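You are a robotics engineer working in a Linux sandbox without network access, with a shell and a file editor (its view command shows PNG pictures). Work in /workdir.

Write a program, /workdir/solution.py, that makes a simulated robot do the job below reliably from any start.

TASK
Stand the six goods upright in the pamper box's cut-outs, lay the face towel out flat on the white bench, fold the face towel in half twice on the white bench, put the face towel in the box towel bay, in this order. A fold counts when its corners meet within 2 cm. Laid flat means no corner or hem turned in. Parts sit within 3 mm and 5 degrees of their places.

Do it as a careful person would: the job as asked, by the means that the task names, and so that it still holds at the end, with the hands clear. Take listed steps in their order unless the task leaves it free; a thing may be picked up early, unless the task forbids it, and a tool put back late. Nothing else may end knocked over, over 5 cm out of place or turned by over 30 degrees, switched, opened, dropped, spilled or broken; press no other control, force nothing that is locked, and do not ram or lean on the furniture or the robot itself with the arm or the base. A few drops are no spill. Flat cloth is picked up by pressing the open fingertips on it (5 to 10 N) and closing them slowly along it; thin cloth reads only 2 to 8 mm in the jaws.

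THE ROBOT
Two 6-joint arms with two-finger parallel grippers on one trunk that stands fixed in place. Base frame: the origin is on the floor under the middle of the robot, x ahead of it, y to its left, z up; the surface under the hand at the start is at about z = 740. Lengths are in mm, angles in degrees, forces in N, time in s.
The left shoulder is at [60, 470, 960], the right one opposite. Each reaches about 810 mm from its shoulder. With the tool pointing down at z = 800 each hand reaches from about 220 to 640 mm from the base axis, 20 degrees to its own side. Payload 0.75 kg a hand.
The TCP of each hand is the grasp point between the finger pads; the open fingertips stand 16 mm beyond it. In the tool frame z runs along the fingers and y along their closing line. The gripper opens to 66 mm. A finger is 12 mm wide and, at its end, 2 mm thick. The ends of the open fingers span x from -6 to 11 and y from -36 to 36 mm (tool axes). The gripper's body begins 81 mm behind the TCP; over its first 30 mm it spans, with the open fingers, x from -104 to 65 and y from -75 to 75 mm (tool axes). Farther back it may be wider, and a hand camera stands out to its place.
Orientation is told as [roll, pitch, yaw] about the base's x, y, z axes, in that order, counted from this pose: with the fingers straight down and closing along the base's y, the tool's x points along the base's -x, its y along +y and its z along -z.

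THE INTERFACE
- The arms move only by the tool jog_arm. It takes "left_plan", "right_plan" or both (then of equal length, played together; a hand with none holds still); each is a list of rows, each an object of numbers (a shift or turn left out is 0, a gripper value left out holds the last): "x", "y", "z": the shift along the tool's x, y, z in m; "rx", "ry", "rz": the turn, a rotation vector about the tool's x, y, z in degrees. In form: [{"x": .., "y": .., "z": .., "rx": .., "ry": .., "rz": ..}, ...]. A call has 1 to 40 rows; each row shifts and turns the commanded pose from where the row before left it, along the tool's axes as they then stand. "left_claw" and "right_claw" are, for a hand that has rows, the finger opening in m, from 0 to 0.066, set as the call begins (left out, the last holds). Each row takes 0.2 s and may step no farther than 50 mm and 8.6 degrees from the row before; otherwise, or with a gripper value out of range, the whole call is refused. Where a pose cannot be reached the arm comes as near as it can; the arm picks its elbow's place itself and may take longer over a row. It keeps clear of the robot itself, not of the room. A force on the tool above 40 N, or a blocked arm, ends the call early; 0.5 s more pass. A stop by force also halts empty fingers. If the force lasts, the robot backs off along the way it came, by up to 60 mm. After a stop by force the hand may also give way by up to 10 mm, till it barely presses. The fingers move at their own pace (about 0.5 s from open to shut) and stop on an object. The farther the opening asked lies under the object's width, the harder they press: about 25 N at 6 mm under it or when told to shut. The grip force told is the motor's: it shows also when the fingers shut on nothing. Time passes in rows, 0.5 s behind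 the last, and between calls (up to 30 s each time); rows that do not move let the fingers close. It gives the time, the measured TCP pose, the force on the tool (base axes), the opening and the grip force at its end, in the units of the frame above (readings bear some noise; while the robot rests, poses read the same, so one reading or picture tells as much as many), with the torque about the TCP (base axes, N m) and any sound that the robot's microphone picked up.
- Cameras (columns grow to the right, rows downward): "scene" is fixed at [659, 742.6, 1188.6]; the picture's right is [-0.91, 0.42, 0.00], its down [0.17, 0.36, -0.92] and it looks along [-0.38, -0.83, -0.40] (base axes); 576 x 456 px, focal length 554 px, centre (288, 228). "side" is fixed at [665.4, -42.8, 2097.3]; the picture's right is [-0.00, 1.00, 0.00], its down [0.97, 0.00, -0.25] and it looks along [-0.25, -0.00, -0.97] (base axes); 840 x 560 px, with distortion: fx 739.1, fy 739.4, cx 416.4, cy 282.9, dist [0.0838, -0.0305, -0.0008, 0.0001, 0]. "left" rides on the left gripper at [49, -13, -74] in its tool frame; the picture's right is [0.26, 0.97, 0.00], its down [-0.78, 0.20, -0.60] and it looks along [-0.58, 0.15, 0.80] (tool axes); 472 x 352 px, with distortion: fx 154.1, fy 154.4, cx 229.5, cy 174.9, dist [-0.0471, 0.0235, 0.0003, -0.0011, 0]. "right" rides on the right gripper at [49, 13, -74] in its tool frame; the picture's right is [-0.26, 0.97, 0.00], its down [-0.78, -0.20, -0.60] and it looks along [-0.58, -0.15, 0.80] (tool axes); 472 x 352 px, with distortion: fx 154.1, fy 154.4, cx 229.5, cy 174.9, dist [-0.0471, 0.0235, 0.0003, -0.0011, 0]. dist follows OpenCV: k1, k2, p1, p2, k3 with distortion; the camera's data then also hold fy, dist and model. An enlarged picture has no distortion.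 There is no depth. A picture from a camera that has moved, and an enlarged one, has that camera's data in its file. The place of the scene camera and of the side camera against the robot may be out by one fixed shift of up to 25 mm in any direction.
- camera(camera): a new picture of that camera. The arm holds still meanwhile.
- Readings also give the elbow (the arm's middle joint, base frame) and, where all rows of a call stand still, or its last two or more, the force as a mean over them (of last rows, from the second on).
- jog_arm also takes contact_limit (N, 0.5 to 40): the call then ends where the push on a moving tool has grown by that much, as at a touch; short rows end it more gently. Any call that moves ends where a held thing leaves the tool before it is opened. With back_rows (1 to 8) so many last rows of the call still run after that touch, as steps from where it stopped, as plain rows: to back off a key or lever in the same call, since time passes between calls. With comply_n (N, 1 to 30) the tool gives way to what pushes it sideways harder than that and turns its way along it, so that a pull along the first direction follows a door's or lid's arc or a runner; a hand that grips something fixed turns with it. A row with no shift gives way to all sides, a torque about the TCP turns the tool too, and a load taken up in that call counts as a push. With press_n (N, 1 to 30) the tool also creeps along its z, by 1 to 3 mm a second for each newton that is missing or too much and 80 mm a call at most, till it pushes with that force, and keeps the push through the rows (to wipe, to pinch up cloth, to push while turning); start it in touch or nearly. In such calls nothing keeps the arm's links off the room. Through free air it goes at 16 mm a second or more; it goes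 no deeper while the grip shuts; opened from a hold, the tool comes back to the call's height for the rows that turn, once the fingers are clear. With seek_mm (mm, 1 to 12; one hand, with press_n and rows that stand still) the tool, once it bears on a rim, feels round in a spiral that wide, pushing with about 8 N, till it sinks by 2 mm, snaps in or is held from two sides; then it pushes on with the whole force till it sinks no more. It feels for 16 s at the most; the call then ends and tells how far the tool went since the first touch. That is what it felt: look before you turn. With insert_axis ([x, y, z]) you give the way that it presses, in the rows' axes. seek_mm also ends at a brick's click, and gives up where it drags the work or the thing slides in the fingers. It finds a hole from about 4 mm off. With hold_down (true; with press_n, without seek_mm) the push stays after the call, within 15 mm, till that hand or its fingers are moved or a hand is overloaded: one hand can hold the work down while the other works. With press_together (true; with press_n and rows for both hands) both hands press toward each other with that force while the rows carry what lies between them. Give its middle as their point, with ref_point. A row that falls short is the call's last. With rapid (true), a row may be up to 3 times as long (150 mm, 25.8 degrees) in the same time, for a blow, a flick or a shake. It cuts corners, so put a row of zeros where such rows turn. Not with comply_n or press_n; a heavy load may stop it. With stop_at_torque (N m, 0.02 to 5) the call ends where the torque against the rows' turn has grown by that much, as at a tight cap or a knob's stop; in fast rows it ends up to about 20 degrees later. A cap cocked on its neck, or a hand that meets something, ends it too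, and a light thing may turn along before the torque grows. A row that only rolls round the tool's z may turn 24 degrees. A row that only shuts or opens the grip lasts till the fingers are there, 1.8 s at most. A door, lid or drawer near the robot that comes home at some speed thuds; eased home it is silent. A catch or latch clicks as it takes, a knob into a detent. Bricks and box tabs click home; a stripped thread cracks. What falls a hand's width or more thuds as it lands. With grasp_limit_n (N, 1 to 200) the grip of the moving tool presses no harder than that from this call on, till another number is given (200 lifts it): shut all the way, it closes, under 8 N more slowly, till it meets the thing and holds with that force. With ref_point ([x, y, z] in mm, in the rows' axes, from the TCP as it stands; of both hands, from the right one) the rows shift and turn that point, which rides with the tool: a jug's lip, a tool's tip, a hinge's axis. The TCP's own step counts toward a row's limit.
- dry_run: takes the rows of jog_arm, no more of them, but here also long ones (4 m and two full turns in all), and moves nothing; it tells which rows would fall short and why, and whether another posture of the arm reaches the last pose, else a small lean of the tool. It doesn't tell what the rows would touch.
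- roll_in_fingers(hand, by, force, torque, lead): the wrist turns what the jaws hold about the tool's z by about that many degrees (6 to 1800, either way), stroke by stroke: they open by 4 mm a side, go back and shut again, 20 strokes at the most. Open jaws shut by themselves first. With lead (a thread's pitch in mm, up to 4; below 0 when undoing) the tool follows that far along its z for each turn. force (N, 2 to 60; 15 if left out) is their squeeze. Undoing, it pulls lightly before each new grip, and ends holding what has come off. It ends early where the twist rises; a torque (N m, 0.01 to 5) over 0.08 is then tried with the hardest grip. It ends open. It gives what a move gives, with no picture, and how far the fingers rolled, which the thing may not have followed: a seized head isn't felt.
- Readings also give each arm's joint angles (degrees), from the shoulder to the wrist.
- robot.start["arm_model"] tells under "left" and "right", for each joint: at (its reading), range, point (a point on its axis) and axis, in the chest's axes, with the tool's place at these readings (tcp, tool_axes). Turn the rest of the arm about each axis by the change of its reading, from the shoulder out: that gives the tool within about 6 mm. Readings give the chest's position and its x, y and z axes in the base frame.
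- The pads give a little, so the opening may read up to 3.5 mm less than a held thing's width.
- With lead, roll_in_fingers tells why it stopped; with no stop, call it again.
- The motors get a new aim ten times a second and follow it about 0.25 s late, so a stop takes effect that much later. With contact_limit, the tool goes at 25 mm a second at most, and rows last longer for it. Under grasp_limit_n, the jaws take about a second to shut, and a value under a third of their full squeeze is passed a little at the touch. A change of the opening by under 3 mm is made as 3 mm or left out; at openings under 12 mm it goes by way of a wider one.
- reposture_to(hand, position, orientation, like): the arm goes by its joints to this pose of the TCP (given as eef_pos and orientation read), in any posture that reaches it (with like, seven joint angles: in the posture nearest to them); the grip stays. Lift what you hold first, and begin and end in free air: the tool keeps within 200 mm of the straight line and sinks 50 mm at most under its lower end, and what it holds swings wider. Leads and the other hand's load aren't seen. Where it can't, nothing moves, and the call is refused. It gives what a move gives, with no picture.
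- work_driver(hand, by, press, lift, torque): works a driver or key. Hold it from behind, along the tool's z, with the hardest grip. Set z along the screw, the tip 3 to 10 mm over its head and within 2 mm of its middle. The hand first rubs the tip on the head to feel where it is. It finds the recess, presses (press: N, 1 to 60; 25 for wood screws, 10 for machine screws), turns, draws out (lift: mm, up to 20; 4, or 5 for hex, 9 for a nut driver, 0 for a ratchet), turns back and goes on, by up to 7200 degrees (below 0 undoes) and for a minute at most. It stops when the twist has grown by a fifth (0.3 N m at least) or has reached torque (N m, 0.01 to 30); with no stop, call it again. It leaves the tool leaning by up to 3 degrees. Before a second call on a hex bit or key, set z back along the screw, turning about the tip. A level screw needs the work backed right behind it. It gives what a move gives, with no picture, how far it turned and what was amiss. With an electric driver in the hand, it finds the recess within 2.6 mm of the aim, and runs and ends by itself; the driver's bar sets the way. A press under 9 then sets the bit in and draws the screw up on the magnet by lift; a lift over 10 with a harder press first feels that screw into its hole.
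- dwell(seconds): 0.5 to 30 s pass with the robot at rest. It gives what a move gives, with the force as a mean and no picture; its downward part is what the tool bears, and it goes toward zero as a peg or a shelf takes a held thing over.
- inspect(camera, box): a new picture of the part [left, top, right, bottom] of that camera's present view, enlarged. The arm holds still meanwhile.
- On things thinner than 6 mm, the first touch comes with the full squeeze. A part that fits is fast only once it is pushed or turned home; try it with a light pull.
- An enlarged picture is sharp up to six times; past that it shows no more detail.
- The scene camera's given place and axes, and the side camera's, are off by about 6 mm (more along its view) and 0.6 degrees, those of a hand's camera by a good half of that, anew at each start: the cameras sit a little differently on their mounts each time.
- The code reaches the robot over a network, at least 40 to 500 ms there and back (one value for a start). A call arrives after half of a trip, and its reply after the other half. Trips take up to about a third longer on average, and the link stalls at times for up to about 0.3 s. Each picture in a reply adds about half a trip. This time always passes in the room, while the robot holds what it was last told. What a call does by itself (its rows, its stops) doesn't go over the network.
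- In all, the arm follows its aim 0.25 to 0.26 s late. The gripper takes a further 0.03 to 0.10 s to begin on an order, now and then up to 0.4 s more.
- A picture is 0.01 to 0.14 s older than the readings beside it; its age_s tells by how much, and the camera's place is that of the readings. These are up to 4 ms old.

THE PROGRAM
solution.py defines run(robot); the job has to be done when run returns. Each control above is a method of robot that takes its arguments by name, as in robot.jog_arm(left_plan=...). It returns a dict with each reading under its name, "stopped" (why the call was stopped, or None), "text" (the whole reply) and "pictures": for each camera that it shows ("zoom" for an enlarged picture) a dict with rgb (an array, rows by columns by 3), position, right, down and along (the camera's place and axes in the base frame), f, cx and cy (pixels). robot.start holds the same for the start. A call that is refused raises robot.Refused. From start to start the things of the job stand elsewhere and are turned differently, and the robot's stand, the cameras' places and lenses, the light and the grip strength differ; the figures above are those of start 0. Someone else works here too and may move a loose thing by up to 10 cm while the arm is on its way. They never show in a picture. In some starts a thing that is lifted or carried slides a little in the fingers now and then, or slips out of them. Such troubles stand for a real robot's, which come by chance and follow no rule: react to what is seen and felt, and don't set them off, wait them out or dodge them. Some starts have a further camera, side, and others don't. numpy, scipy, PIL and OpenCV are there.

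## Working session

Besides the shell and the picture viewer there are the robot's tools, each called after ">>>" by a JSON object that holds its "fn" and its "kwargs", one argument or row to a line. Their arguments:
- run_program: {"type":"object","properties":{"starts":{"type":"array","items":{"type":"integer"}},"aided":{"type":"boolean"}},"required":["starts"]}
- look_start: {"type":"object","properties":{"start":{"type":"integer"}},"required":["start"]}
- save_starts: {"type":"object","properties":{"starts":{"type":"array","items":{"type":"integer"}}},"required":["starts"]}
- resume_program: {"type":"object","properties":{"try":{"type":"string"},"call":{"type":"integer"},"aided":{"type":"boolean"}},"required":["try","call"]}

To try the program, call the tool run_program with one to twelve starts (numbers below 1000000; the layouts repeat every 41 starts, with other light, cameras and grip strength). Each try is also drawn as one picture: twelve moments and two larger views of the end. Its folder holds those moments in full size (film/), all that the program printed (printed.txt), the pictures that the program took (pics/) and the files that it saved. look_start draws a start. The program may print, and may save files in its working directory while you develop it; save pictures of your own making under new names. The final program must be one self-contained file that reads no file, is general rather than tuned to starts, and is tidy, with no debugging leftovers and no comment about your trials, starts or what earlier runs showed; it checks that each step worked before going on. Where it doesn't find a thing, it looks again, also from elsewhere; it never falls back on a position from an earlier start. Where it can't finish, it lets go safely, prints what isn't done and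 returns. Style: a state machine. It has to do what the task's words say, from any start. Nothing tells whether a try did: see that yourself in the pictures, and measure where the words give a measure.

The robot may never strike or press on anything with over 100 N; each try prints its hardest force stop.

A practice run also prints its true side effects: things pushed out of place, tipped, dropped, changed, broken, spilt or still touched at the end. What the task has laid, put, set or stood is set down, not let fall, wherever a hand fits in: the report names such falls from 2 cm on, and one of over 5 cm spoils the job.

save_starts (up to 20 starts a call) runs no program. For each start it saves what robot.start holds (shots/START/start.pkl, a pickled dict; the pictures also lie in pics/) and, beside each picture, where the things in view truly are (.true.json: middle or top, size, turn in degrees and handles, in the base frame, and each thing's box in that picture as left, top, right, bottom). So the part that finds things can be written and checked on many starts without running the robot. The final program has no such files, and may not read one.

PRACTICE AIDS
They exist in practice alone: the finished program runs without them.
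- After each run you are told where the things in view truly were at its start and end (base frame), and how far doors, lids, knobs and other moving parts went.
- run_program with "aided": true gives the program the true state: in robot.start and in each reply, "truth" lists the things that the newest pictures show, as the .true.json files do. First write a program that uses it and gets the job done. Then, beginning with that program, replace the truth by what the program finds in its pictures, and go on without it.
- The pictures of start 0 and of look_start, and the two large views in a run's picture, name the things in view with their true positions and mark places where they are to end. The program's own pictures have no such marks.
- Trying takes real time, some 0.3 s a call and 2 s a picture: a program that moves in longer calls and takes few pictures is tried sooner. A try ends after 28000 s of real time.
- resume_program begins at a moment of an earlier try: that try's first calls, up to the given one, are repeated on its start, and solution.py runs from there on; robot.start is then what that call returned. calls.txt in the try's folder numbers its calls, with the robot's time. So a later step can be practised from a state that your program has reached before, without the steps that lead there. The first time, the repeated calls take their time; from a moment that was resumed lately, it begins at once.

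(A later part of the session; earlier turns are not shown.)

```bash
cd /workdir && cat src/70_goods.py
```

```text
# ------------------------------------------------------------------ the goods

HIGH = 900.0
CLEAR = 0.32


def resting(arm):
    return tool([300, 430 * arm.side, 1020], 0)


class Packing:
    """The states that put the goods into the box. Each gives the next state."""

    def obstacles(self, but=None):
        goods = {**self.loose, **{good: self.box @ good.seat for good in self.seated}}
        return [(BOX, self.box)] + [(good, T) for good, T in goods.items() if good is not but]

    def rest(self, *arms):
        """Lift the hands away to their own sides."""
        places = {arm: resting(arm) for arm in arms or self.rig.arms}
        away = {arm: T for arm, T in places.items() if abs(difference(arm.goal, T)).max() > 10}
        if away:
            self.rig.travel(away, HIGH + 20, 40)

    def view_of(self, arm, spot, height, aside=0.0, tilt=0.0):
        """A pose from which the hand's camera sees a spot of the bench clear of the fingers."""
        facing = arm.bearing(spot) + aside
        tilts = sorted(range(-15, 50, 5), key=lambda other: abs(other - tilt))
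        back = toward(facing) * (height - BENCH)
        poses = [tool(at_height(spot, height) - back * np.tan(np.radians(t)), facing, t) for t in tilts]
        return max(poses, key=lambda T: min(arm.ease(T), 8))

    def views_of(self, points, count, height, arms=None):
        """Look at the points from so many places, with one hand after the other."""
        plans, views = vantages(arms or self.rig.arms, points, count, height), []
        for arm in sorted(self.rig.arms, key=lambda arm: arm.side * arm.goal[1, 3]):
            for T in sorted((T for chosen, T in plans if chosen is arm), key=lambda T: arm.joints(T)[5]):
                self.rest(*[other for other in self.rig.arms if other is not arm])
                self.rig.travel({arm: T}, HIGH - 40, 40, {arm: 66})
                views.append(self.rig.look(arm, points))
        return views

    def calibrate(self):
        """Find the cameras on their mounts and the joints' offsets, by looking at the fingers and the box."""
        rig = self.rig
        rig.resync(*rig.arms)
        rig.travel({arm: tool([330, 360 * arm.side, 1030], 0) for arm in rig.arms}, HIGH, claws=dict.fromkeys(rig.arms, 66))
        views = {arm: [rig.look(arm)] for arm in rig.arms}
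        guess = None
        for x, y, facing in ((350, -250, 50), (420, -150, 10), (300, -100, 30), (480, -250, 60)):
            rig.travel({rig.right: tool([x, y, 1030], facing, 15)}, HIGH)
            view = rig.look(rig.right)
            views[rig.right].append(view)
            sighted = (sight_box(view, T, 3.5) for T in box_guesses(views[rig.right]))
            guess = next((upright(at_height(T[:3, 3], BENCH), yaw_of(T)) for T in sighted if T is not None), None)
            if guess is not None:
                break
        if guess is None:
            raise Trouble("the box is not to be seen")
        sightings = []
        for arm in (rig.right, rig.left):
            spot = apply(guess, [0, 45, 0])
            for height, aside, tilt in ((1000, 0, 0), (930, 50, 10), (900, 0, 35), (930, -50, 10), (1060, -20, 30), (960, 25, 20)):
                rig.travel({arm: self.view_of(arm, spot, height, aside * -arm.side, tilt)}, HIGH)
                views[arm].append(rig.look(arm))
            self.rest(arm)
            if fit_camera(arm, views[arm]) < 0.5:
                raise Trouble("the fingers are not to be seen")
            sighted = [(view, sight_box(view, guess, 3.5)) for view in views[arm][-6:]]
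            found = [(view, inverse(view.eye) @ T) for view, T in sighted if T is not None]
            if len(found) < 4:
                raise Trouble("the box was not seen often enough")
            sightings += found
        self.box, misses = fit_joints(sightings, guess)
        log("calib", len(sightings), abs(misses).max(1), rig.left.offsets, rig.right.offsets)
        if np.percentile(abs(misses).max(1), 80) > 8:
            raise Trouble("the views of the box disagree")
        rig.resync(*rig.arms)
        self.home = self.box
        for arm in rig.arms:
            views[arm][0].locate()
        self.front = min(front_edge([views[arm][0] for arm in rig.arms]), footprint(self.box)[:, 0].min())
        log("front", self.front)
        return self.survey

    def see_box(self, view, others=()):
        """Bring the box's pose up to date from a view; gives it as this view has it, or None."""
        others = [*others, *self.obstacles()[1:]]
        T, share, count = fit(BOX, self.box, [view], (6, 6, 1.5, 0.4, 0.4, 2), (8, 5, 3, 2, 2), others)
        log("box", difference(self.box, T), share, count)
        if share < 0.65 or count < 50:
            sighted = (sight_box(view, guess, 1.5, others) for guess in [self.box, *box_guesses([view])])
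            T = next((T for T in sighted if T is not None and lean_of(T) < 3), None)
            if T is None:
                return None
        self.box = upright(at_height(T[:3, 3], BENCH), yaw_of(T))
        return T

    def find_box(self):
        """Look for the box from above: where it was last, then all over the right hand's part of the bench."""
        arm = self.rig.right
        self.rest(self.rig.left)
        for spot in [self.box[:3, 3], *([x, y, BENCH] for x, y in product((400, 560), (-100, -400, 100)))]:
            self.rig.travel({arm: self.view_of(arm, spot, 1000)}, HIGH + 20)
            if self.see_box(self.rig.look(arm)) is not None:
                return
        raise Trouble("the box is not to be seen")

    def seek(self, good, views, in_box=False):
        """Find a good in the views and keep its pose; a doubtful find is looked at again from close by."""
        T, merit = find_good(good, views, self.box, self.obstacles(good), in_box)
        log("found", good.name, T, merit)
        if T is not None and (merit < 0.55 or lies(T)):
            close = self.views_of(self.around(good, T, 45), 2, 940, [self.rig.right])
            T, merit = find_good(good, views + close, self.box, self.obstacles(good), in_box)
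            if T is None:
                singly = (find_good(good, [view], self.box, self.obstacles(good), in_box) for view in close)
                T = next((T for T, merit in singly if merit > 0.6), None)
            log("again", good.name, T, merit)
        if T is not None:
            flipped = T @ pose(UP * good.height) @ about(0, 180)
            ways = [T, flipped] if lies(T) and len(good.solids) == 1 else [T]
            self.loose[good] = min(ways, key=lambda T: np.linalg.norm(T[:3, 3] - self.taken_at))

    def survey(self):
        """Find the box and all goods that are not in their cut-outs, looking farther afield if need be."""
        arm, views = self.rig.right, []
        self.look_again, self.loose = self.survey, {}
        self.find_box()
        rounds = [[(430, -180, 30, 10), (480, -420, 0, 10), (250, -420, 0, 0), (250, -200, 20, 0)],
                  [(590, -170, 25, 30), (600, -400, 0, 25), (480, -600, -15, 10), (260, -600, -20, 0)],
                  [(400, 0, 50, 15), (280, -40, 40, 0), (500, 30, 45, 35), (330, 140, 60, 30)], []]
        for stops in rounds:
            for x, y, facing, tilt in stops:
                self.rig.travel({arm: tool([x, y, 1010], facing, tilt)}, HIGH, claws={arm: 66})
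                views.append(self.rig.look(arm))
            if not stops:
                views = self.views_of(footprint(self.box) + UP * 20, 3, 980, [arm])
            for good in GOODS[::-1]:
                if good not in self.seated and good not in self.loose:
                    self.seek(good, views, not stops)
            if len(self.loose) + len(self.seated) == len(GOODS):
                return self.choose
        raise Trouble("not all goods are to be seen")

    def nearer_place(self, goods):
        """Where the box can slide past these {good: pose} so that its empty cut-outs are in easy reach."""
        arm, best = self.rig.right, (np.inf, self.box)
        seats = np.array([good.seat[:3, 3] for good in GOODS if good not in self.seated])
        for x, y in product(range(-180, 21, 20), range(-240, 1, 20)):
            end = shifted(self.box, [x, y, 0])
            holes = apply(end, seats)
            far = np.maximum([arm.distance(hole) - 600 for hole in holes], 0)
            cost = (far ** 2).mean() / 10 + np.hypot(x, y) / 4
            steady = holes[:, 0].min() > self.front + 10 and footprint(end)[:, 0].min() > max(200, self.front - 70)
            if cost < best[0] and (steady or x == y == 0) and slide_is_free(self.box, end, goods):
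                if x == y == 0 or wall_grasp(arm, self.box, end, [*goods.items()])[1] is not None:
                    best = (cost, end)
        return best

    def free_spots(self, good):
        """Places on the bench, in easy reach and away from all else, to stand a good on."""
        spots = [[x, y, BENCH] for x in range(340, 541, 50) for y in range(-540, -200, 40)]
        things = self.obstacles(good)
        rooms = [min(clearance(np.array([spot]) + UP * 15, things), 90) - 0.1 * (spot[1] + 540) for spot in spots]
        return [pose(spots[k]) for k in np.argsort(rooms)[::-1][:2]]

    def choose(self):
        """Take the next good, low ones first; before that bring the box within reach."""
        arm = self.rig.right
        waiting = [good for good in GOODS if good in self.loose]
        if not waiting:
            self.check_seats(self.seated)
            return self.return_box if self.stowed else self.park_box
        good = waiting[0]
        far = arm.distance(apply(self.box, good.seat[:3, 3]))
        if far > 645:
            end = self.nearer_place(self.loose)[1]
            if arm.distance(apply(end, good.seat[:3, 3])) < far - 25:
                self.box_target = end
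                return self.shift_box
        if far > 690:
            without = {good: self.nearer_place({g: T for g, T in self.loose.items() if g is not good})[0] for good in waiting}
            good = min(without, key=without.get)
            far = arm.distance(apply(self.box, good.seat[:3, 3]))
        self.good, self.to_box = good, far <= 690
        return self.pick

    def plan_carry(self):
        """Plan the way into the cut-out or, where one grasp won't do for that, to a free spot. Tells if there is one."""
        arm, good = self.rig.right, self.good
        start, obstacles, spots = self.loose[good], self.obstacles(good), self.free_spots(good)
        plan = best_carry(arm, good, start, [self.box @ good.seat], obstacles) if self.to_box else (np.inf,)
        if plan[0] > (40 if good in self.restood else 28):
            self.to_box = False
            plan = best_carry(arm, good, start, spots, obstacles)
        if plan[1] is None and lies(start):
            middle = floor_at(self.box, apply(start, UP * good.height / 2))
            turns = [about(2, arm.bearing(spot[:3, 3]) - heading(start[:3, 2])) for spot in spots]
            plan = best_carry(arm, good, start, [S @ R @ shifted(start, -middle) for S, R in zip(spots, turns)], obstacles)
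        if plan[1] is not None:
            log("plan", good.name, self.to_box, plan[0], plan[1].tilt, plan[1].width)
            _, self.grasp, self.loose[good], self.target = plan
        return plan[1] is not None

    def make_room(self):
        """Fetch a good that lies awkwardly, or move what hems it in: the nearest other good or the box."""
        arm, good = self.rig.right, self.good
        if lies(self.loose[good]) and any_hold(arm, good, self.loose[good], self.obstacles(good)) is not None:
            return self.fetch
        middle = apply(self.loose[good], UP * good.height / 2)
        gaps = [(clearance(middle[None], [thing]), thing[0]) for thing in self.obstacles(good)]
        gap, thing = min((entry for entry in gaps if entry[1] not in self.seated), key=first)
        if gap < 110 and thing is BOX:
            ends = [shifted(self.box, size * toward(angle)) for size in (45, 70, 100) for angle in range(0, 360, 30)]
            ends = [T for T in ends if footprint(T)[:, 0].min() > max(200, self.front - 70) and slide_is_free(self.box, T, self.loose)]
            ends = [T for T in ends if clearance(middle[None], [(BOX, T)]) > gap + 30 and T[1, 3] < self.home[1, 3] + 10]
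            self.slide_box(sorted(ends, key=lambda T: arm.distance(T[:3, 3])))
            return self.pick
        if gap < 110:
            self.good, self.to_box = thing, False
            if self.plan_carry():
                return self.pick
        raise Trouble(f"there is no way to take the {good.name}")

    def fetch(self):
        """Bring a lying good that no proper grasp reaches to a free spot, as it lies."""
        rig, arm, good = self.rig, self.rig.right, self.good
        hand = any_hold(arm, good, self.loose[good], self.obstacles(good))
        here, there = floor_at(self.box, apply(hand, FINGERTIPS)), self.free_spots(good)[0][:3, 3]
        end = upright(there + UP * 3, arm.bearing(there) - arm.bearing(here)) @ pose(-here) @ hand
        rig.travel({arm: shifted(hand, UP * 60)}, HIGH, claws={arm: 66})
        arm.learn(0.6)
        rig.move({arm: [hand]}, 6)
        rig.grip({arm: 0})
        log("fetch", good.name, hand, arm.opening)
        if arm.opening < 12:
            raise Trouble(f"the fingers missed the {good.name}")
        self.way_down = {arm: [shifted(end, UP * 110), end]}
        rig.travel({arm: shifted(end, UP * 20)}, self.headroom(here, there, good) + 70, 20)
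        rig.move({arm: [end]}, 4)
        self.way_down, self.taken_at = None, there
        rig.grip({arm: 66})
        rig.shift(arm, UP * 75, 14)
        return self.survey

    def shift_box(self):
        self.slide_box([self.box_target])
        return self.choose

    def slide_box(self, ends):
        """Hold the box by a long wall and slide it to the first of these poses to which the hand can bring it."""
        rig, arm = self.rig, self.rig.right
        goods = self.obstacles()[1:]
        for _ in range(4):
            before = self.box
            holds = ((end, wall_grasp(arm, before, end, goods)[1]) for end in ends)
            end, hold = next((pair for pair in holds if pair[1] is not None), (None, None))
            if hold is None:
                raise Trouble("there is no way to hold the box")
            rig.travel({arm: shifted(before @ hold, UP * 75)}, HIGH, claws={arm: 40})
            seen = self.see_box(rig.look(arm))
            if seen is None:
                self.find_box()
            elif np.linalg.norm(seen[:3, 3] - before[:3, 3]) < 10:
                break
        else:
            raise Trouble("the box does not stay where it is")
        hand = seen @ hold
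        rig.move({arm: [shifted(hand, UP * 22)]}, 18, {arm: WALL_OPENING})
        arm.learn(0.6)
        rig.move({arm: [hand]}, 8)
        rig.grip({arm: 0})
        log("wall", difference(hand, arm.now), arm.opening)
        if not 1.5 < arm.opening < 8:
            raise Trouble("the fingers missed the box's wall")
        held = inverse(arm.now) @ seen
        try:
            rig.move({arm: [shifted(end @ inverse(held), UP * 2)]}, 14)
        finally:
            self.box = upright(at_height((arm.now @ held)[:3, 3], BENCH), yaw_of(arm.now @ held))
        log("slid", end, self.box)
        rig.grip({arm: WALL_OPENING})
        rig.shift(arm, UP * 80)
        if self.see_box(rig.look(arm)) is None:
            self.find_box()
        log("slid to", self.box)
        if np.linalg.norm(self.box[:3, 3] - end[:3, 3]) > 25:
            raise Trouble("the box did not come along")

    def around(self, good, T, margin):
        """Corners of the space that a good takes at pose T, with a margin."""
        side = 2 * (good.radius + margin)
        return apply(T, np.vstack([level(oblong(side, side), z) for z in (-margin, good.height + margin)]))

    def headroom(self, a, b, but=None):
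        """The top of what stands near the way from a to b."""
        way = np.linspace(a[:2], b[:2], 30)
        tops = [apply(T, UP * good.height)[2] for good, T in self.obstacles(but)[1:]
                if np.linalg.norm(way - T[:2, 3], axis=1).min() < 95]
        return max([BENCH + WALL_TOP + 2, *tops])

    def pick(self):
        """Look at the good from close by, take it and lift it."""
        rig, arm, good = self.rig, self.rig.right, self.good
        for _ in range(3):
            if not self.plan_carry():
                return self.make_room
            start = self.loose[good]
            hand = start @ self.grasp.pose
            top = self.headroom(start[:3, 3], start[:3, 3])
            rig.travel({arm: shifted(hand, UP * (top + 42 - hand[2, 3]))}, HIGH, claws={arm: 66})
            view = rig.look(arm, self.around(good, start, 14))
            guesses = [upright(start[:3, 3], yaw) @ pose(axes=start[:3, :3]) for yaw in (0, -8, 8)]
            seen, share = settle(good, guesses, [view], 10, self.obstacles(good))
            log("close", good.name, difference(start, seen), share)
            if share < CLEAR:
                raise Trouble(f"the {good.name} is not where it was")
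            self.loose[good] = seen
            if self.grasp.cost(arm, seen, self.obstacles(good)) < np.inf:
                break
        else:
            raise Trouble(f"the {good.name} could not be made out")
        rig.move({arm: [shifted(seen @ self.grasp.pose, UP * (good.height - good.grip + 18))]}, 14, {arm: self.grasp.opening})
        arm.learn(0.6)
        seen, share = settle(good, [seen], [rig.look(arm, self.around(good, seen, 10))], 4, self.obstacles(good))
        log("last", difference(self.loose[good], seen), share)
        if share < CLEAR - 0.04:
            raise Trouble(f"the {good.name} is no longer where it was")
        hand = seen @ self.grasp.pose
        rig.move({arm: [shifted(hand, UP * (good.height - good.grip + 10)), hand]}, 6)
        rig.correct([arm], 3)
        log("at grasp", difference(hand, arm.now))
        rig.grip({arm: 0})
        log("gripped", arm.opening, self.grasp.width)
        if not -5 < arm.opening - self.grasp.width < 2:
            raise Trouble(f"the fingers missed the {good.name}")
        slip = difference(arm.now, hand)
        self.held = pose(slip[:3] * [1, 0, 1]) @ inverse(self.grasp.pose)
        self.taken_at = self.loose.pop(good)[:3, 3]
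        return self.insert if self.to_box else self.set_down

    def carry(self, T):
        """Carry the held good, low over what is in the way, to pose T."""
        arm = self.rig.right
        foot = self.headroom((arm.now @ self.held)[:3, 3], T[:3, 3]) + 22
        hand = T @ inverse(self.held)
        self.rig.travel({arm: hand}, foot + hand[2, 3] - T[2, 3], 20)

    def see_held(self):
        """Bring up to date how the good sits in the fingers."""
        arm, good = self.rig.right, self.good
        if arm.opening < self.grasp.width - 8:
            raise Trouble(f"the {good.name} slipped out of the fingers")
        view = self.rig.look(arm, self.around(good, arm.now @ self.held, 10))
        log("held", good.name, difference(self.held, in_fingers(good, self.held, view)))
        self.held = in_fingers(good, self.held, view)

    def insert(self):
        """Dip the held good's foot into its cut-out, slide it to the wall, set it upright and lower it."""
        rig, arm, good = self.rig, self.rig.right, self.good
        depth = INSERT_TOP - HOLE_FLOOR
        seat, found_from_above = inverse(self.box) @ self.target, False
        for attempt in range(6):
            before = self.box
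            if self.grasp.cost(arm, before @ seat, self.obstacles()[1:]) == np.inf:
                raise Trouble(f"the cut-out for the {good.name} is out of reach")
            self.carry(shifted(before @ seat, UP * (depth + 22)))
            self.see_held()
            box = self.see_box(rig.look(arm), [(good, arm.now @ self.held)])
            if box is None and found_from_above:
                box = before
            found_from_above = box is None
            if box is None:
                self.find_box()
            if box is None or np.linalg.norm(apply(box, seat[:3, 3]) - apply(before, seat[:3, 3])) > 20:
                continue
            mouth = upright(apply(box @ seat, UP * depth), yaw_of(box @ seat))
            entries = tilted_entries(arm, good, mouth, self.held, self.obstacles())
            entry, way = entries[attempt % len(entries)]
            back, room = inverse(self.held), 5 if attempt > 1 else 3
            for height in (12, 6):
                rig.move({arm: [shifted(entry, UP * height - room * way) @ back]}, 6)
                log("hover", difference(arm.goal @ self.held, arm.now @ self.held))
                arm.learn(0.5)
            rig.move({arm: [shifted(entry, -UP * 3 - room * way) @ back]}, 3, press=0.3)
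            log("dipped", difference(shifted(entry, -3 * way), arm.now @ self.held))
            rig.shift(arm, (2 * room + 1) * way, 2, press=0.3)
            log("wall", difference(entry, arm.now @ self.held))
            rig.move({arm: [shifted(mouth, -UP * 7 + 2 * way) @ back]}, 3, press=0.3)
            off = difference(mouth, arm.now @ self.held)
            log("upright", attempt, good.name, off)
            if off[2] < -3.5:
                rig.move({arm: [upright(at_height((arm.now @ self.held)[:3, 3], mouth[2, 3] - depth), yaw_of(mouth)) @ back]}, 3, press=0.3)
                off = difference(mouth, arm.now @ self.held)
                log("bottom", good.name, off)
                if off[2] < (10 if attempt > 1 else 8) - depth:
                    break
            rig.move({arm: [shifted(arm.now, UP * (25 - off[2]))]}, 6)
        else:
            raise Trouble(f"the {good.name} does not go into its cut-out")
        rig.grip({arm: self.grasp.opening})
        rig.shift(arm, UP * 75, 14)
        self.seated.append(good)
        self.held = None
        self.check_seats([good])
        return self.choose

    def check_seats(self, goods):
        """See, from where the hand is or else from above, that these goods stand home in their cut-outs."""
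        arm = self.rig.right

        def shows_home(good):
            T, share, count = fit(good, box @ good.seat, [view], (1, 1, 5, 1, 1, 1), others=self.obstacles(good))
            log("seated", good.name, difference(box @ good.seat, T), share, count)
            return share > 0.4 and count > 20 and difference(box @ good.seat, T)[2] < 6

        for aside in (0, 40, -40, 80, None):
            view = self.rig.look(arm)
            box = self.see_box(view)
            goods = [good for good in goods if box is None or not shows_home(good)]
            if not goods:
                return
            if aside is not None:
                self.rig.travel({arm: self.view_of(arm, apply(self.box, [0, 70, 0]), 950, aside)}, HIGH, claws={arm: 66})
        if box is not None:
            self.seated = [good for good in self.seated if good not in goods]
        raise Trouble(f"the {goods[0].name} is not to be seen in its cut-out")

    def set_down(self):
        """Set the held good down on the bench."""
        rig, arm, good = self.rig, self.rig.right, self.good
        self.carry(shifted(self.target, UP * 25))
        self.see_held()
        hand = self.target @ inverse(self.held)
        rig.move({arm: [shifted(hand, UP * 9)]}, 6)
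        arm.learn(0.6)
        rig.move({arm: [hand]}, 3, press=0.3)
        self.loose[good] = pose(at_height((arm.now @ self.held)[:3, 3], self.target[2, 3]), self.target[:3, :3])
        self.restood.add(good)
        self.held = None
        rig.grip({arm: self.grasp.opening})
        rig.shift(arm, UP * 75, 14)
        return self.finish if self.failure else self.choose

    def put_back(self):
        """Lift the held good clear and choose a free spot for it."""
        arm = self.rig.right
        self.rig.shift(arm, UP * max(0, BENCH + 70 - (arm.now @ self.held)[2, 3]), 8)
        cost, self.target = self.grasp.easiest(arm, self.free_spots(self.good), self.obstacles())
        return self.set_down

    def park_box(self):
        """Slide the box to the right, so that both hands have room for the towel."""
        self.look_again = self.park_box
        arm, goods = self.rig.right, self.obstacles()[1:]
        self.find_box()
        places = [upright([x, -410, BENCH], yaw_of(self.box)) for x in np.arange(max(self.front + 140, 380), 600, 25)]
        places.sort(key=lambda T: min(wall_grasp(arm, self.box, T, goods)[0], 500) / 4 - stow_route(arm, T)[0])
        self.slide_box(places)
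        self.rest(arm)
        return self.inspect_towel

    def return_box(self):
        """Slide the box back to where it stood."""
        self.look_again = self.return_box
        self.find_box()
        if np.linalg.norm(self.box[:3, 3] - self.home[:3, 3]) > 38:
            shifts = [size * toward(angle) for size in (0, 15, 30) for angle in (-135, -90, 180)]
            self.slide_box([shifted(self.home, shift) for shift in shifts[2:]])
            return self.return_box
        return self.finish
```

```bash
cd /workdir && cat src/00_head.py src/90_job.py src/45_cloth.py
```

```text
from contextlib import suppress
from functools import cached_property, lru_cache
from itertools import combinations, product

import cv2
import numpy as np
from scipy.ndimage import gaussian_filter1d, maximum_filter1d, minimum_filter1d
from scipy.optimize import least_squares
from scipy.spatial import ConvexHull
from scipy.spatial.transform import Rotation
# ------------------------------------------------------------------ the job

MOST_STEPS, MOST_TROUBLES = 500, 30


class Job(Packing, Folding):
    """The state machine: each state does one step, checks it and gives the next state."""

    def __init__(self, robot):
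        self.rig = Rig(robot)
        self.look_again, self.failure = self.calibrate, None
        self.box = self.home = self.held = self.way_down = None
        self.loose, self.seated, self.restood, self.pinched = {}, [], set(), []
        self.towel_place, self.open_side, self.taken_at = np.array([400.0, 280.0, BENCH]), 0.0, UP
        self.troubles = self.steps = self.looks = self.dragged = self.ironed = self.folds = self.widest = self.patience = 0
        self.stowed = self.spoiled = self.loosely_folded = False
        self.bite = 46

    def work(self, state):
        while state:
            log("==", state.__name__, _state(self, state))
            self.steps += 1
            try:
                state = state() if self.steps != MOST_STEPS else self.give_up("the steps go round in circles")
            except (Trouble, self.rig.robot.Refused) as trouble:
                log("TROUBLE", trouble)
                self.troubles += 1
                state = self.recover if self.troubles < MOST_TROUBLES else self.give_up(str(trouble))
        self.report()

    def give_up(self, reason):
        """Leave the job: let go, bring the box back and lift the hands away, as far as that works."""
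        if self.failure:
            return None
        self.failure, self.troubles = reason, MOST_TROUBLES - 4
        self.look_again = self.finish if self.home is None or self.loose else self.return_box
        return self.recover

    def recover(self):
        """Set down what the hands still hold, lift them clear and look again."""
        rig = self.rig
        way, self.way_down = self.way_down, None
        if way:
            rig.move(way, 15)
        if self.held is not None and rig.right.opening > self.grasp.width - 8:
            return self.put_back
        self.held = None
        rig.grip({arm: min(66, arm.opening + 30) for arm in rig.arms})
        rig.move({arm: [shifted(arm.goal, UP * max(0, 900 - arm.goal[2, 3]))] for arm in rig.arms}, 14)
        rig.resync(*rig.arms)
        return self.look_again

    def finish(self):
        """See that the goods still stand in their cut-outs, and lift the hands away."""
        if not self.failure:
            self.look_again = self.survey
            self.check_seats(self.seated)
        self.rest()
        return None

    def report(self):
        undone = [f"the {good.name} is not in its cut-out" for good in GOODS if good not in self.seated]
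        if self.folds < 2:
            undone.append("the towel is not folded twice")
        elif self.loosely_folded:
            undone.append("the towel's corners may not meet within 2 cm")
        if not self.stowed:
            undone.append("the towel is not in the bay")
        if self.failure:
            print(f"Stopped because {self.failure}.")
        if self.failure or undone:
            print("Not done: " + "; ".join(undone or ["tidying up"]) + ".")


def run(robot):
    job = Job(robot)
    log("start", _begin(job))
    job.work(job.calibrate)
# ------------------------------------------------------------------ finding the towel

SIDE = 297.0


class Tip:
    """A sharp point of the towel's outline, with the heading that leads from it into the cloth."""

    def __init__(self, place, inward, merit):
        self.place, self.inward, self.merit = at_height(place, BENCH), inward, merit
        self.spot = self.place + 20 * toward(inward) + UP * 2

    def gap(self, other):
        return np.linalg.norm(self.place - other.place)

    def moved(self, T):
        return Tip(apply(T, self.place), self.inward + yaw_of(T), self.merit)


class Outline:
    """The towel's outline at height z round a place, as far as all but a `doubting` share of the views agree on it.

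    Its points run anticlockwise, 1 mm apart; `sure` tells which of them are edges of the cloth
    rather than of the views. What is darker than `darkest` does not count as cloth.
    """

    def __init__(self, views, place, reach, z=BENCH + 3, darkest=-9.0, doubting=0.0):
        chart = Chart(place[:2] - reach, place[:2] + reach, max(0.5, reach / 200))
        seen, doubts = np.zeros((2, *chart.spots.shape[:2]))
        for view in views:
            teal, shown = chart.paint(view, np.minimum(view.teal, (view.colours[..., 0] - darkest) / 4), z)
            seen += shown
            doubts += shown & (teal < 0)
        bare = doubts > doubting * seen
        loops = cv2.findContours(((seen > 0) & ~bare).astype(np.uint8), cv2.RETR_EXTERNAL, cv2.CHAIN_APPROX_NONE)[0]
        loop = max(loops, key=cv2.contourArea, default=np.zeros((1, 1, 2), np.int32))
        self.area = cv2.contourArea(loop) * chart.cell ** 2
        if self.area < 400:
            raise Trouble("the towel is not to be seen")
        cells = loop[:, 0, ::-1]
        sure = cv2.dilate(bare.astype(np.uint8), np.ones((3, 3)))[cells[:, 0], cells[:, 1]]
        points = gaussian_filter1d(chart.low + chart.cell * cells, 1.5, axis=0, mode="wrap")
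        along = np.concatenate([[0], np.linalg.norm(np.diff(points, axis=0), axis=1).cumsum()])
        steps = np.arange(0, along[-1], 1.0)
        self.points = np.transpose([np.interp(steps, along, values) for values in (*points.T, np.full(len(along), BENCH))])
        self.sure = np.interp(steps, along, sure) > 0.5
        moments = cv2.moments(self.points[:, :2].astype(np.float32))
        self.middle = np.array([moments["m10"], moments["m01"], BENCH * moments["m00"]]) / moments["m00"]

    def tips(self):
        """The places where two straight edges meet sharply at about a right angle."""
        def at(step):
            return np.roll(self.points, -step, 0)

        ahead, behind = unit(at(16) - at(4)), unit(at(-16) - at(-4))
        sine = np.cross(ahead, behind)[:, 2]
        angle = np.degrees(np.arctan2(sine, (ahead * behind).sum(1)))
        meet = at(4) + ahead * (np.cross(at(-4) - at(4), behind)[:, 2] / np.maximum(sine, 0.1))[:, None]
        blunt = np.linalg.norm(meet - self.points, axis=1)
        bent = abs(np.cross(ahead, at(10) - at(4))[:, 2]) + abs(np.cross(behind, at(-10) - at(-4))[:, 2])
        merit = np.exp(-((angle - 90) / 35) ** 2 - (blunt / 4) ** 2 - (bent / 2) ** 2)
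        merit *= minimum_filter1d(self.sure, 25, mode="wrap")
        peaks = np.flatnonzero((merit > 0.1) & (merit == maximum_filter1d(merit, 25, mode="wrap")))
        return [Tip(meet[k], heading(ahead[k] + behind[k]), merit[k]) for k in peaks]

    def bulges(self):
        """The places that stand out farthest from the middle, as tips of little merit."""
        far = np.linalg.norm(self.points - self.middle, axis=1)
        inward = np.roll(self.points, 30, 0) + np.roll(self.points, -30, 0) - 2 * self.points
        return [Tip(self.points[k], heading(inward[k]), 0.07) for k in np.flatnonzero(far == maximum_filter1d(far, 81, mode="wrap"))]

    def hem_end(self, tip, side):
        """Where the straight edge ends that leaves a tip anticlockwise (side 1) or clockwise (-1), as a tip."""
        nearest = np.linalg.norm(self.points - tip.place, axis=1).argmin()
        run = np.roll(self.points, -nearest, 0)[::side] - tip.place
        bend = 1 + (unit(np.roll(run, 14, 0) - run) * unit(np.roll(run, -14, 0) - run)).sum(1)
        bow = np.tril(abs(unit(run) @ np.cross(UP, run).T)).max(1)
        k = 25 + np.argmax(((bend > 0.1) & (bend == maximum_filter1d(bend, 25)) | (bow > 22))[25:])
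        back, on = unit(np.take(run, [k - 25, k + 25], 0, mode="wrap") - run[k])
        inward = heading(back) - side * min(np.degrees(np.arccos(back @ on)) / 2, 45)
        if abs(np.linalg.norm(run[k]) - SIDE) < 25:
            return Tip(tip.place + run[k], inward, 1.0)
        return Tip(tip.place + run[k - 10], inward, 0.4)

    def line(self, a, b, band):
        """The straight edge that runs within a band from a to b, as a point and a direction."""
        point, way, length = (a + b) / 2, unit(b - a), np.linalg.norm(b - a)
        points = self.points[self.sure & (abs((self.points - point) @ way) < length / 2)]
        for width in (band, max(band / 2, 2), max(band / 4, 2)):
            points = points[abs(np.cross(way, points - point)[:, 2]) < width]
            if len(points) < 0.3 * length:
                raise Trouble("an edge of the towel is not straight")
            x, y, *point = cv2.fitLine(points[:, :2].astype(np.float32), cv2.DIST_HUBER, 1, 0.01, 0.01)[:, 0]
            point, way = at_height(point, BENCH), np.array([x, y, 0.0]) * np.sign(x * way[0] + y * way[1])
        return point, way

    def corners(self):
        """Where its four sides meet, anticlockwise from the near right one."""
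        box = level(cv2.boxPoints(cv2.minAreaRect(self.points[:, :2].astype(np.float32))), BENCH)
        box = sorted(box, key=lambda corner: wrap(heading(corner - box.mean(0))))
        sides = [self.line(0.92 * a + 0.08 * b, 0.08 * a + 0.92 * b, 30) for a, b in zip(box, np.roll(box, -1, 0))]
        return np.array([crossing(sides[k - 1], sides[k]) for k in range(4)])


def crossing(one, other):
    (p, u), (q, v) = one, other
    return p + u * np.cross(q - p, v)[2] / np.cross(u, v)[2]


def creases(views, corners, z, margin):
    """The length of the edges that show on the towel's top at height z, farther than the margin from its sides."""
    chart = Chart(corners[:, :2].min(0), corners[:, :2].max(0), 1.0)
    inward = -side_normals(corners[:, :2])[:, :2]
    inside = (chart.spots @ inward.T - (corners[:, :2] * inward).sum(1)).min(-1) > margin
    lengths = []
    for view in views:
        bright, shown = chart.paint(view, view.colours[..., 0], z)
        slope = np.hypot(*np.gradient(cv2.GaussianBlur(bright, (0, 0), 1.0)))
        step = slope - cv2.GaussianBlur(slope, (0, 0), 5)
        lengths.append(((step > 0.018) & inside & (cv2.erode(np.uint8(shown), np.ones((13, 13))) > 0)).sum() / 3)
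    return np.median(lengths)


def corner_gap(view, corner, inward):
    """How far apart the layers' tips lie at the folded towel's open corner: that of the top layer and the outermost ones."""
    chart, z = Chart(corner[:2] - 60, corner[:2] + 60, 0.5), corner[2] + 22
    bright, teal = (chart.paint(view, image, z)[0] for image in (view.colours[..., 0], view.teal))
    well_inside = np.linalg.norm(chart.spots - (corner + 55 * toward(inward))[:2], axis=2) < 15
    disc = cv2.getStructuringElement(cv2.MORPH_ELLIPSE, (9, 9))

    def joined(cells):
        labels = cv2.connectedComponents(cv2.morphologyEx(np.uint8(cells), cv2.MORPH_OPEN, disc[1:-1, 1:-1]), connectivity=4)[1]
        return labels == np.bincount(labels[well_inside]).argmax()

    cloth = joined((teal > 0) & (bright > -1.4))
    smooth = joined(cloth & (np.hypot(*np.gradient(cv2.GaussianBlur(bright, (0, 0), 1.0))) < 0.03))
    tips = []
    for cells, aside, height in ((cv2.dilate(np.uint8(smooth), disc) > 0, 0, 25), (cloth, -20, 8), (cloth, 20, 18)):
        spots = level(chart.spots[cells], z)
        tips.append(view.ground(view.project(spots[np.argmin(spots @ toward(inward + aside))]), corner[2] + height)[0, :2])
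    return max(np.linalg.norm(a - b) for a, b in combinations(tips, 2))


def find_tips(views, place):
    """The tips that lie on the bench: those that different views put at the same place."""
    found = [tip for view in views for tip in Outline([view], place, 260).tips()]
    tips = []
    for tip in sorted(found, key=lambda tip: -tip.merit):
        same = [other for other in found if other.gap(tip) < 7]
        if all(other.gap(tip) > 12 for other in tips):
            inward = heading(sum(other.merit * toward(other.inward) for other in same))
            tips.append(Tip(tip.place, inward, sum(other.merit for other in same) / len(views)))
    return tips
```

```bash
cd /workdir && cat src/60_plan.py && cat g10.py && cat g12.py && cat g5.py && cat qv.py
```

```text
# ------------------------------------------------------------------ choosing grasps

PAD = np.array([2.8, 0.0, 8.0])
GAP = 5.0
WALL_OPENING = 20.0
HAND_BALLS = np.array([[-95, 0, -115, 38], [-50, 0, -128, 24], [0, 52, -78, 33], [0, -52, -78, 33], [52, 0, -78, 28],
                       [0, 0, -85, 38], [0, 0, -130, 40], [0, 0, -170, 42], [0, 35, -30, 28], [0, -35, -30, 28]])
FURNITURE = [(Shape([prism(oblong(3000, 3000), 0, BENCH - 1.5), prism(oblong(340, 1300), 0, 835)], [BOX.edges]), pose())]


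@lru_cache(maxsize=None)
def hand_points(opening):
    """Points on the outside of the fingers, the gripper's body and the camera."""
    points = []
    for z in (16, 12, 8, 4, 0, -6, -12, -20, -30, -45, -60, -75):
        back = 16 - z
        for x in np.linspace(-1.4 - 0.36 * back, 8.3 + 0.2 * back, 3):
            points += [[x, side * (opening / 2 + out), z] for side in (-1, 1) for out in (0, min(2.1 + 0.45 * back, 42))]
    points += [[x, y, -81] for x in np.linspace(-104, 65, 9) for y in np.linspace(-75, 75, 8)]
    points += [[x, y, z] for x, z in ((40, -66), (72, -80), (80, -110)) for y in (-35, -12, 12, 35)]
    return np.array(points)


def clearance(points, obstacles):
    """About how far the points keep off the (shape, pose)s."""
    least = np.inf
    for shape, T in obstacles:
        local = apply(inverse(T), points)
        least = min(least, *[(local @ planes[:, :3].T + planes[:, 3]).max(1).min() for planes in shape.solids])
    return least


def off_body(T):
    """How far the hand keeps off the robot's own base."""
    x, _, z = apply(T, HAND_BALLS[:, :3]).T
    return (np.hypot(np.maximum(x - 165, 0), np.maximum(z - 833, 0)) - HAND_BALLS[:, 3]).min()


def room_along(routes):
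    """How far the two arms keep off each other at the least on their {arm: poses}, gone leg by leg together."""
    radii = np.concatenate([HAND_BALLS[:, 3], np.full(4, 42)])
    tracks = []
    for arm, route in routes.items():
        poses = [arm.leg(A, B)(share) for A, B in zip(route, route[1:]) for share in np.linspace(0, 1, 9)]
        tracks.append(np.array([np.vstack([apply(T, HAND_BALLS[:, :3]), arm.forearm(T)]) for T in poses]))
    return (np.linalg.norm(tracks[0][:, :, None] - tracks[1][:, None], axis=-1) - radii - radii[:, None]).min()


def vantages(arms, points, count, height):
    """So many (arm, pose)s that between them show all the points steeply and from different sides."""
    options, middle = [], points.mean(0)
    for arm, x, y, aside in product(arms, (-140, -50, 40, 130), range(-200, 201, 80), range(-135, 136, 45)):
        place = at_height(middle + [x, y, 0], height)
        T = arm.reaching(place, arm.bearing(place) + aside)
        if place[0] > 260 and arm.ease(T) > 3:
            eye = T @ arm.camera
            pixels = arm.lens.project(apply(inverse(eye), points))
            shown = ((pixels > 10) & (pixels < arm.lens.size - 10)).all(1)
            shown &= ~hidden(apply(inverse(T), points), arm.camera[:3, 3], fingers(66.0).solids, 4)
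            steep = np.clip((unit(eye[:3, 3] - points)[:, 2] - 0.55) / 0.3, 0, 1)
            options.append((shown * steep * (1 - abs(aside) / 1500), arm, T, eye[:3, 3]))
    need, chosen = np.ones(len(points)), []
    for _ in range(count):
        worth, *choice = max(options, key=lambda option: need @ option[0])
        options = [option for option in options if np.linalg.norm(option[3] - choice[2]) > 100] or options
        need *= 1 - 0.8 * worth
        chosen.append(choice[:2])
    return chosen


class Grasp:
    """A way to hold a good: the tool's pose in the good's frame."""

    def __init__(self, good, facing, tilt):
        self.good, self.tilt = good, tilt
        self.width = good.width(facing)
        self.opening = min(66.0, round(self.width + 2 * GAP))
        self.pose = tool(UP * good.grip, facing, tilt) @ pose(-PAD)

    def cost(self, arm, T, obstacles):
        """How awkward it is to hold the good like this at pose T; infinite if it can't be done."""
        hand = T @ self.pose
        ease = min(arm.ease(hand), arm.ease(shifted(hand, UP * 40)) + 4)
        if ease < 0 or hand[2, 2] > -0.5:
            return np.inf
        room = clearance(apply(hand, hand_points(self.opening)), obstacles + FURNITURE)
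        if room < 1:
            return np.inf
        aside = abs(wrap(heading(hand[:3, 2] - hand[:3, 0]) - arm.bearing(hand[:3, 3])))
        return 40 / (ease + 2) + 30 / min(room, 12) + aside / 45 + abs(self.tilt - 5) / 15 + (self.width > 55) * 3

    def easiest(self, arm, poses, obstacles):
        """Of these poses of the good and those that look alike, the least awkward: (cost, pose)."""
        alike = [same for T in poses for same in self.good.alike(T)]
        return min(((self.cost(arm, T, obstacles), T) for T in alike), key=first)


def footprint(box):
    return apply(box, level(oblong(200, 330), 0))


def wall_grasp(arm, start, end, obstacles):
    """The easiest hold on a long wall for sliding the box from start to end: (cost, tool in the box's frame)."""
    best = (np.inf, None)
    for x, facing, tilt in product((-98, 98), (90, -90), (0, 10, 20, 30, 40)):
        hold = tool([x, 12, 32], facing, tilt) @ pose(-PAD)
        hands = [T @ hold for T in (start, end)]
        ease = arm.ease_along(hands)
        room = min(clearance(apply(hand, hand_points(WALL_OPENING)), obstacles + FURNITURE) for hand in hands)
        if ease > 0 and room > 3:
            pushing = (end[:3, 3] - start[:3, 3]) @ start[:3, 0] * x < 0
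            best = min(best, (40 / (ease + 2) + 30 / min(room, 12) + tilt / 10 + 2 * pushing, hold), key=first)
    return best


def slide_is_free(start, end, goods):
    """Whether the box, and a finger beside it, keep off these {good: pose} on the way."""
    for good, T in goods.items():
        middle = apply(T, UP * good.height / 2)
        reach = good.radius + lies(T) * good.height / 2
        way = np.linspace(apply(inverse(start), middle), apply(inverse(end), middle), 25)
        gaps = np.linalg.norm(np.maximum(abs(way[:, :2]) - [100, 165], 0), axis=1) - reach
        if gaps.min() < min(18, gaps[0] - 1):
            return False
    return True


def best_carry(arm, good, start, ends, obstacles):
    """The easiest way to take a good from `start` to one of `ends`: (cost, grasp, start, end)."""
    best = (np.inf, None, None, None)
    tilts = range(60, 121, 15) if lies(ends[0]) else (35, 45, 55) if lies(start) else range(0, 65, 8)
    for grasp in [Grasp(good, facing, tilt) for facing in (0, 90)[:1 + (good.period == 180)] for tilt in tilts]:
        effort, pick = grasp.easiest(arm, [start], obstacles)
        if effort < best[0]:
            more, place = grasp.easiest(arm, ends, obstacles)
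            best = min(best, (effort + more, grasp, pick, place), key=first)
    return best


def any_hold(arm, good, T, obstacles):
    """A hold on a lying good, nearly square to two faces, with the hand leaning as the reach demands; or None."""
    middle, holds = apply(T, UP * good.height / 2), [(np.inf, None)]
    body = apply(T, np.vstack([level(good.outline, z) for z in (0, good.height)]))
    faces = good.solids[0][:, :3] @ T[:3, :3].T
    for facing, lean in product(range(0, 360, 10), range(0, 50, 5)):
        hand = tips_at(middle - UP * 4, facing, lean, arm.bearing(middle))
        askew = np.degrees(np.arccos(min(1, (faces @ hand[:3, 1]).max())))
        if askew < 25 and np.ptp(body @ hand[:3, 1]) < 58 and arm.ease_along([hand, shifted(hand, UP * 70)]) > 0:
            if clearance(apply(hand, hand_points(66)), obstacles + FURNITURE) > 1:
                holds.append((askew + lean / 3 + abs(wrap(facing - arm.bearing(middle))) / 30, hand))
    return min(holds, key=first)[1]


def tilted_entries(arm, good, mouth, held, obstacles):
    """The ways to dip the good's foot into its cut-out with one side first, the best first: (pose, way to the wall)."""
    if good.period in (90, 180):
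        size = np.ptp(good.outline, axis=0)
        ways = [(np.sign(corner), np.sign(corner) * 4 / size) for corner in good.outline]
    else:
        closing = heading(inverse(held)[:2, 1])
        ways = [(toward(closing + a)[:2], toward(closing + a)[:2] * max(0.16, 2.6 / good.radius))
                for a in ((30, -30, 150, -150) if good.period else (0, 180))]
    options = []
    for way, slope in ways:
        low = pose([*max(good.outline, key=lambda corner: corner @ slope), 0])
        entry = mouth @ low @ pose(axes=turn(np.degrees([-slope[1], slope[0], 0]))) @ inverse(low)
        hand = entry @ inverse(held)
        room = clearance(apply(hand, hand_points(round(arm.opening))), obstacles)
        ease = arm.ease(hand)
        options.append((min(room, 8) + min(ease, 8) + 99 * (min(room, ease) > 1), entry, mouth[:3, :2] @ way))
    options.sort(key=first, reverse=True)
    return [option[1:] for option in options if option[0] > options[0][0] - 20]
exec(open('qv.py').read())
D=pickle.load(open('dbg/gapdata.pkl','rb'));W=[]
for run,call,st,c,inw,g,t,v,a in D:
    if t>40: continue
    arm=object.__new__(Arm);arm.__dict__.update(_unpack(a,{'right':arm}));w=mk(v,{'right':arm})
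    chart, z = Chart(c[:2] - 60, c[:2] + 60, 0.5), c[2] + 22
    W.append((st=='inspect_bay',c,inw,t,w,chart,*[chart.paint(w, image, z)[0] for image in (w.colours[..., 0], w.teal)],run))
def gap(corner,inward,view,chart,bright,teal,close,dark,probes,tl=0.0):
    z=corner[2]+22
    well_inside = np.linalg.norm(chart.spots - (corner + 55 * toward(inward))[:2], axis=2) < 15
    disc = cv2.getStructuringElement(cv2.MORPH_ELLIPSE, (9, 9))
    def opened(cells): return cv2.morphologyEx(np.uint8(cells), cv2.MORPH_OPEN, disc[1:-1, 1:-1])
    def joined(cells):
        labels = cv2.connectedComponents(cells, connectivity=4)[1]
        return labels == np.bincount(labels[well_inside]).argmax()
    m=opened((teal > tl) & (bright > dark))
    cloth = joined(cv2.morphologyEx(m,cv2.MORPH_CLOSE,np.ones((close,close))))
    smooth = joined(opened((m>0) & (np.hypot(*np.gradient(cv2.GaussianBlur(bright, (0, 0), 1.0))) < 0.03)))
    tips = []
    for cells, aside, height in ((cv2.dilate(np.uint8(smooth), disc) > 0, 0, 25), *[(cloth,*p) for p in probes]):
        spots = level(chart.spots[cells], z)
        tips.append(view.ground(view.project(spots[np.argmin(spots @ toward(inward + aside))]), corner[2] + height)[0, :2])
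    return max(np.linalg.norm(a - b) for a, b in combinations(tips, 2))
T=np.array([w[3] for w in W]);bay=np.array([w[0] for w in W])
for close,dark,probes in product((1,9),(-1.4,-1.7),(((-20,8),(20,18)),((-20,8),(20,18),(33,10)),((-30,8),(0,18),(33,10)),((-20,8),(20,18),(37,10)))):
    G=np.array([gap(c,inw,w,ch,b,te,close,dark,probes) for _,c,inw,t,w,ch,b,te,r in W]);e=G-T
    print(close,dark,probes,'bench %.1f %.1f'%(e[~bay].mean(),e[~bay].std()),'bay %.1f %.1f'%(e[bay].mean(),e[bay].std()),'missed',T[(G<19.6)&(T>=20)],'false',T[(G>=19.6)&(T<19)])
import pickle,numpy as np,itertools
np.set_printoptions(suppress=True,precision=1,linewidth=200)
R=pickle.load(open('dbg/stowdata.pkl','rb'))
Z=np.zeros((len(R),1,2));B=np.concatenate([Z,R[:,7:13].reshape(-1,3,2)],1);A=np.concatenate([Z,R[:,25:31].reshape(-1,3,2)],1);D=A-B
sp=lambda X:np.linalg.norm(X[:,:,None]-X[:,None],axis=3).max((1,2))
P=B.copy()
for f in (R[:,0]<0,R[:,0]>0): P[f]+=D[f].mean(0)
M=np.array([[-1,-1],[1,-1]]).T/2**.5
for k in np.argsort(sp(A))[::-1][:22]:
    d=np.linalg.norm(A[k][:,None]-A[k],axis=2);i,j=np.unravel_index(d.argmax(),d.shape)
    print('%6.1f bench %.1f pred %.1f bay %.1f pair %d%d'%(R[k,0],sp(B)[k],sp(P)[k],sp(A)[k],i,j),'bench rel top',((B[k]-B[k,3])@M)[:3].round().tolist(),'bay',((A[k]-A[k,3])@M)[:3].round().tolist())
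print(np.corrcoef([sp(B),sp(P),sp(A)]),(sp(A)-sp(P)).mean(),(sp(A)-sp(P)).std())
for s2 in (0,-3,-5):
  for dy in (0,2,4):
   for dx in (0,2):
    S=np.zeros((4,2));S[1,1]=s2;S[2:]=dx,dy;S=S@M.T
    print(s2,dy,dx,'bench',sp(B+S).mean().round(1),(sp(B+S)>19.6).sum(),'bay',[(sp(A+S)[f].mean().round(1).item(),(sp(A+S)[f]>19.9).sum().item()) for f in (R[:,0]<0,R[:,0]>0)])
import sys,glob,re,ast,numpy as np
np.set_printoptions(suppress=True,precision=1,linewidth=200)
def corners(l):
    m=re.search(r'T (\[\[.*\]\])',l);return np.array(ast.literal_eval(m[1].replace(' ',',')),float)
def sp(C): return np.linalg.norm((C[:,None]-C)[...,:2],axis=2).max()
out=[]
for d in sorted(sum([glob.glob(f'runs/{a}*') for a in sys.argv[1:]],[])):
    for l in open(d+'/log.txt'):
        w=l.split()
        if w[2]=='slid' and w[3]=='to': box=(w[4][1:],w[5],float(w[8]))
        if w[2]=='before' and w[3]=='stow' and 'SPREAD' in l: sb=float(w[5])
        if w[2]=='pinched' and '| T' in l: jaw=w[3][2:];P=corners(l)
        if w[2]=='route': side,lean=w[3],w[5];H=corners(l)
        if w[2]=='released': R=corners(l);jr=w[3]
        if w[2]=='stowed':
            A=corners(l);o=np.argsort(P[:,2]);way=A.mean(0)-np.array([float(box[0]),float(box[1]),0])-65*np.array([np.sin(np.radians(box[2])),-np.cos(np.radians(box[2])),0]);way[2]=0;way/=-np.linalg.norm(way);M=np.array([way,np.cross([0,0,1],way)]).T
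            f=lambda C:' '.join('%3d,%3d'%tuple((C[k]-C[o[0]])@M) for k in o[1:])
            out.append((side,box[2],f"{d[5:8]}s{d[14:]:4} side {side:3} yaw {box[2]:6.1f} x {box[0]} lean {lean[:2]} jaw {jaw}>{jr} bench {sb:4.1f} rel {sp(R):5.1f} bay {sp(A):5.1f} | rel {f(R)} z{(R[o,2]-740).astype(int)} | bay {f(A)} z{(A[o,2]-740).astype(int)}"))
for o in sorted(out): print(o[2])
import pickle,glob,sys
exec(open('/workdir/solution.py').read())
from st import states
def views(run):
    out=[]
    with open(f'/workdir/runs/{run}/views.pkl','rb') as f:
        while True:
            try: out.append(pickle.load(f))
            except EOFError: return out
def mk(v,arms):
    arm=arms[v['name']];arm.reading=v['reading'];arm.opening=v['opening'];arm.offsets=v['offsets'];arm.camera=v['camera']
    rgb=cv2.imdecode(v['png'],1);L=v['lens']
    return View(dict(rgb=rgb,f=L['focal'][0],fy=L['focal'][1],cx=L['centre'][0],cy=L['centre'][1],dist=L['dist']),arm)
def getarms(run):
    job,_=load_state(None,run,states(run)[2][0]);return {a.name:a for a in job.rig.arms}
```

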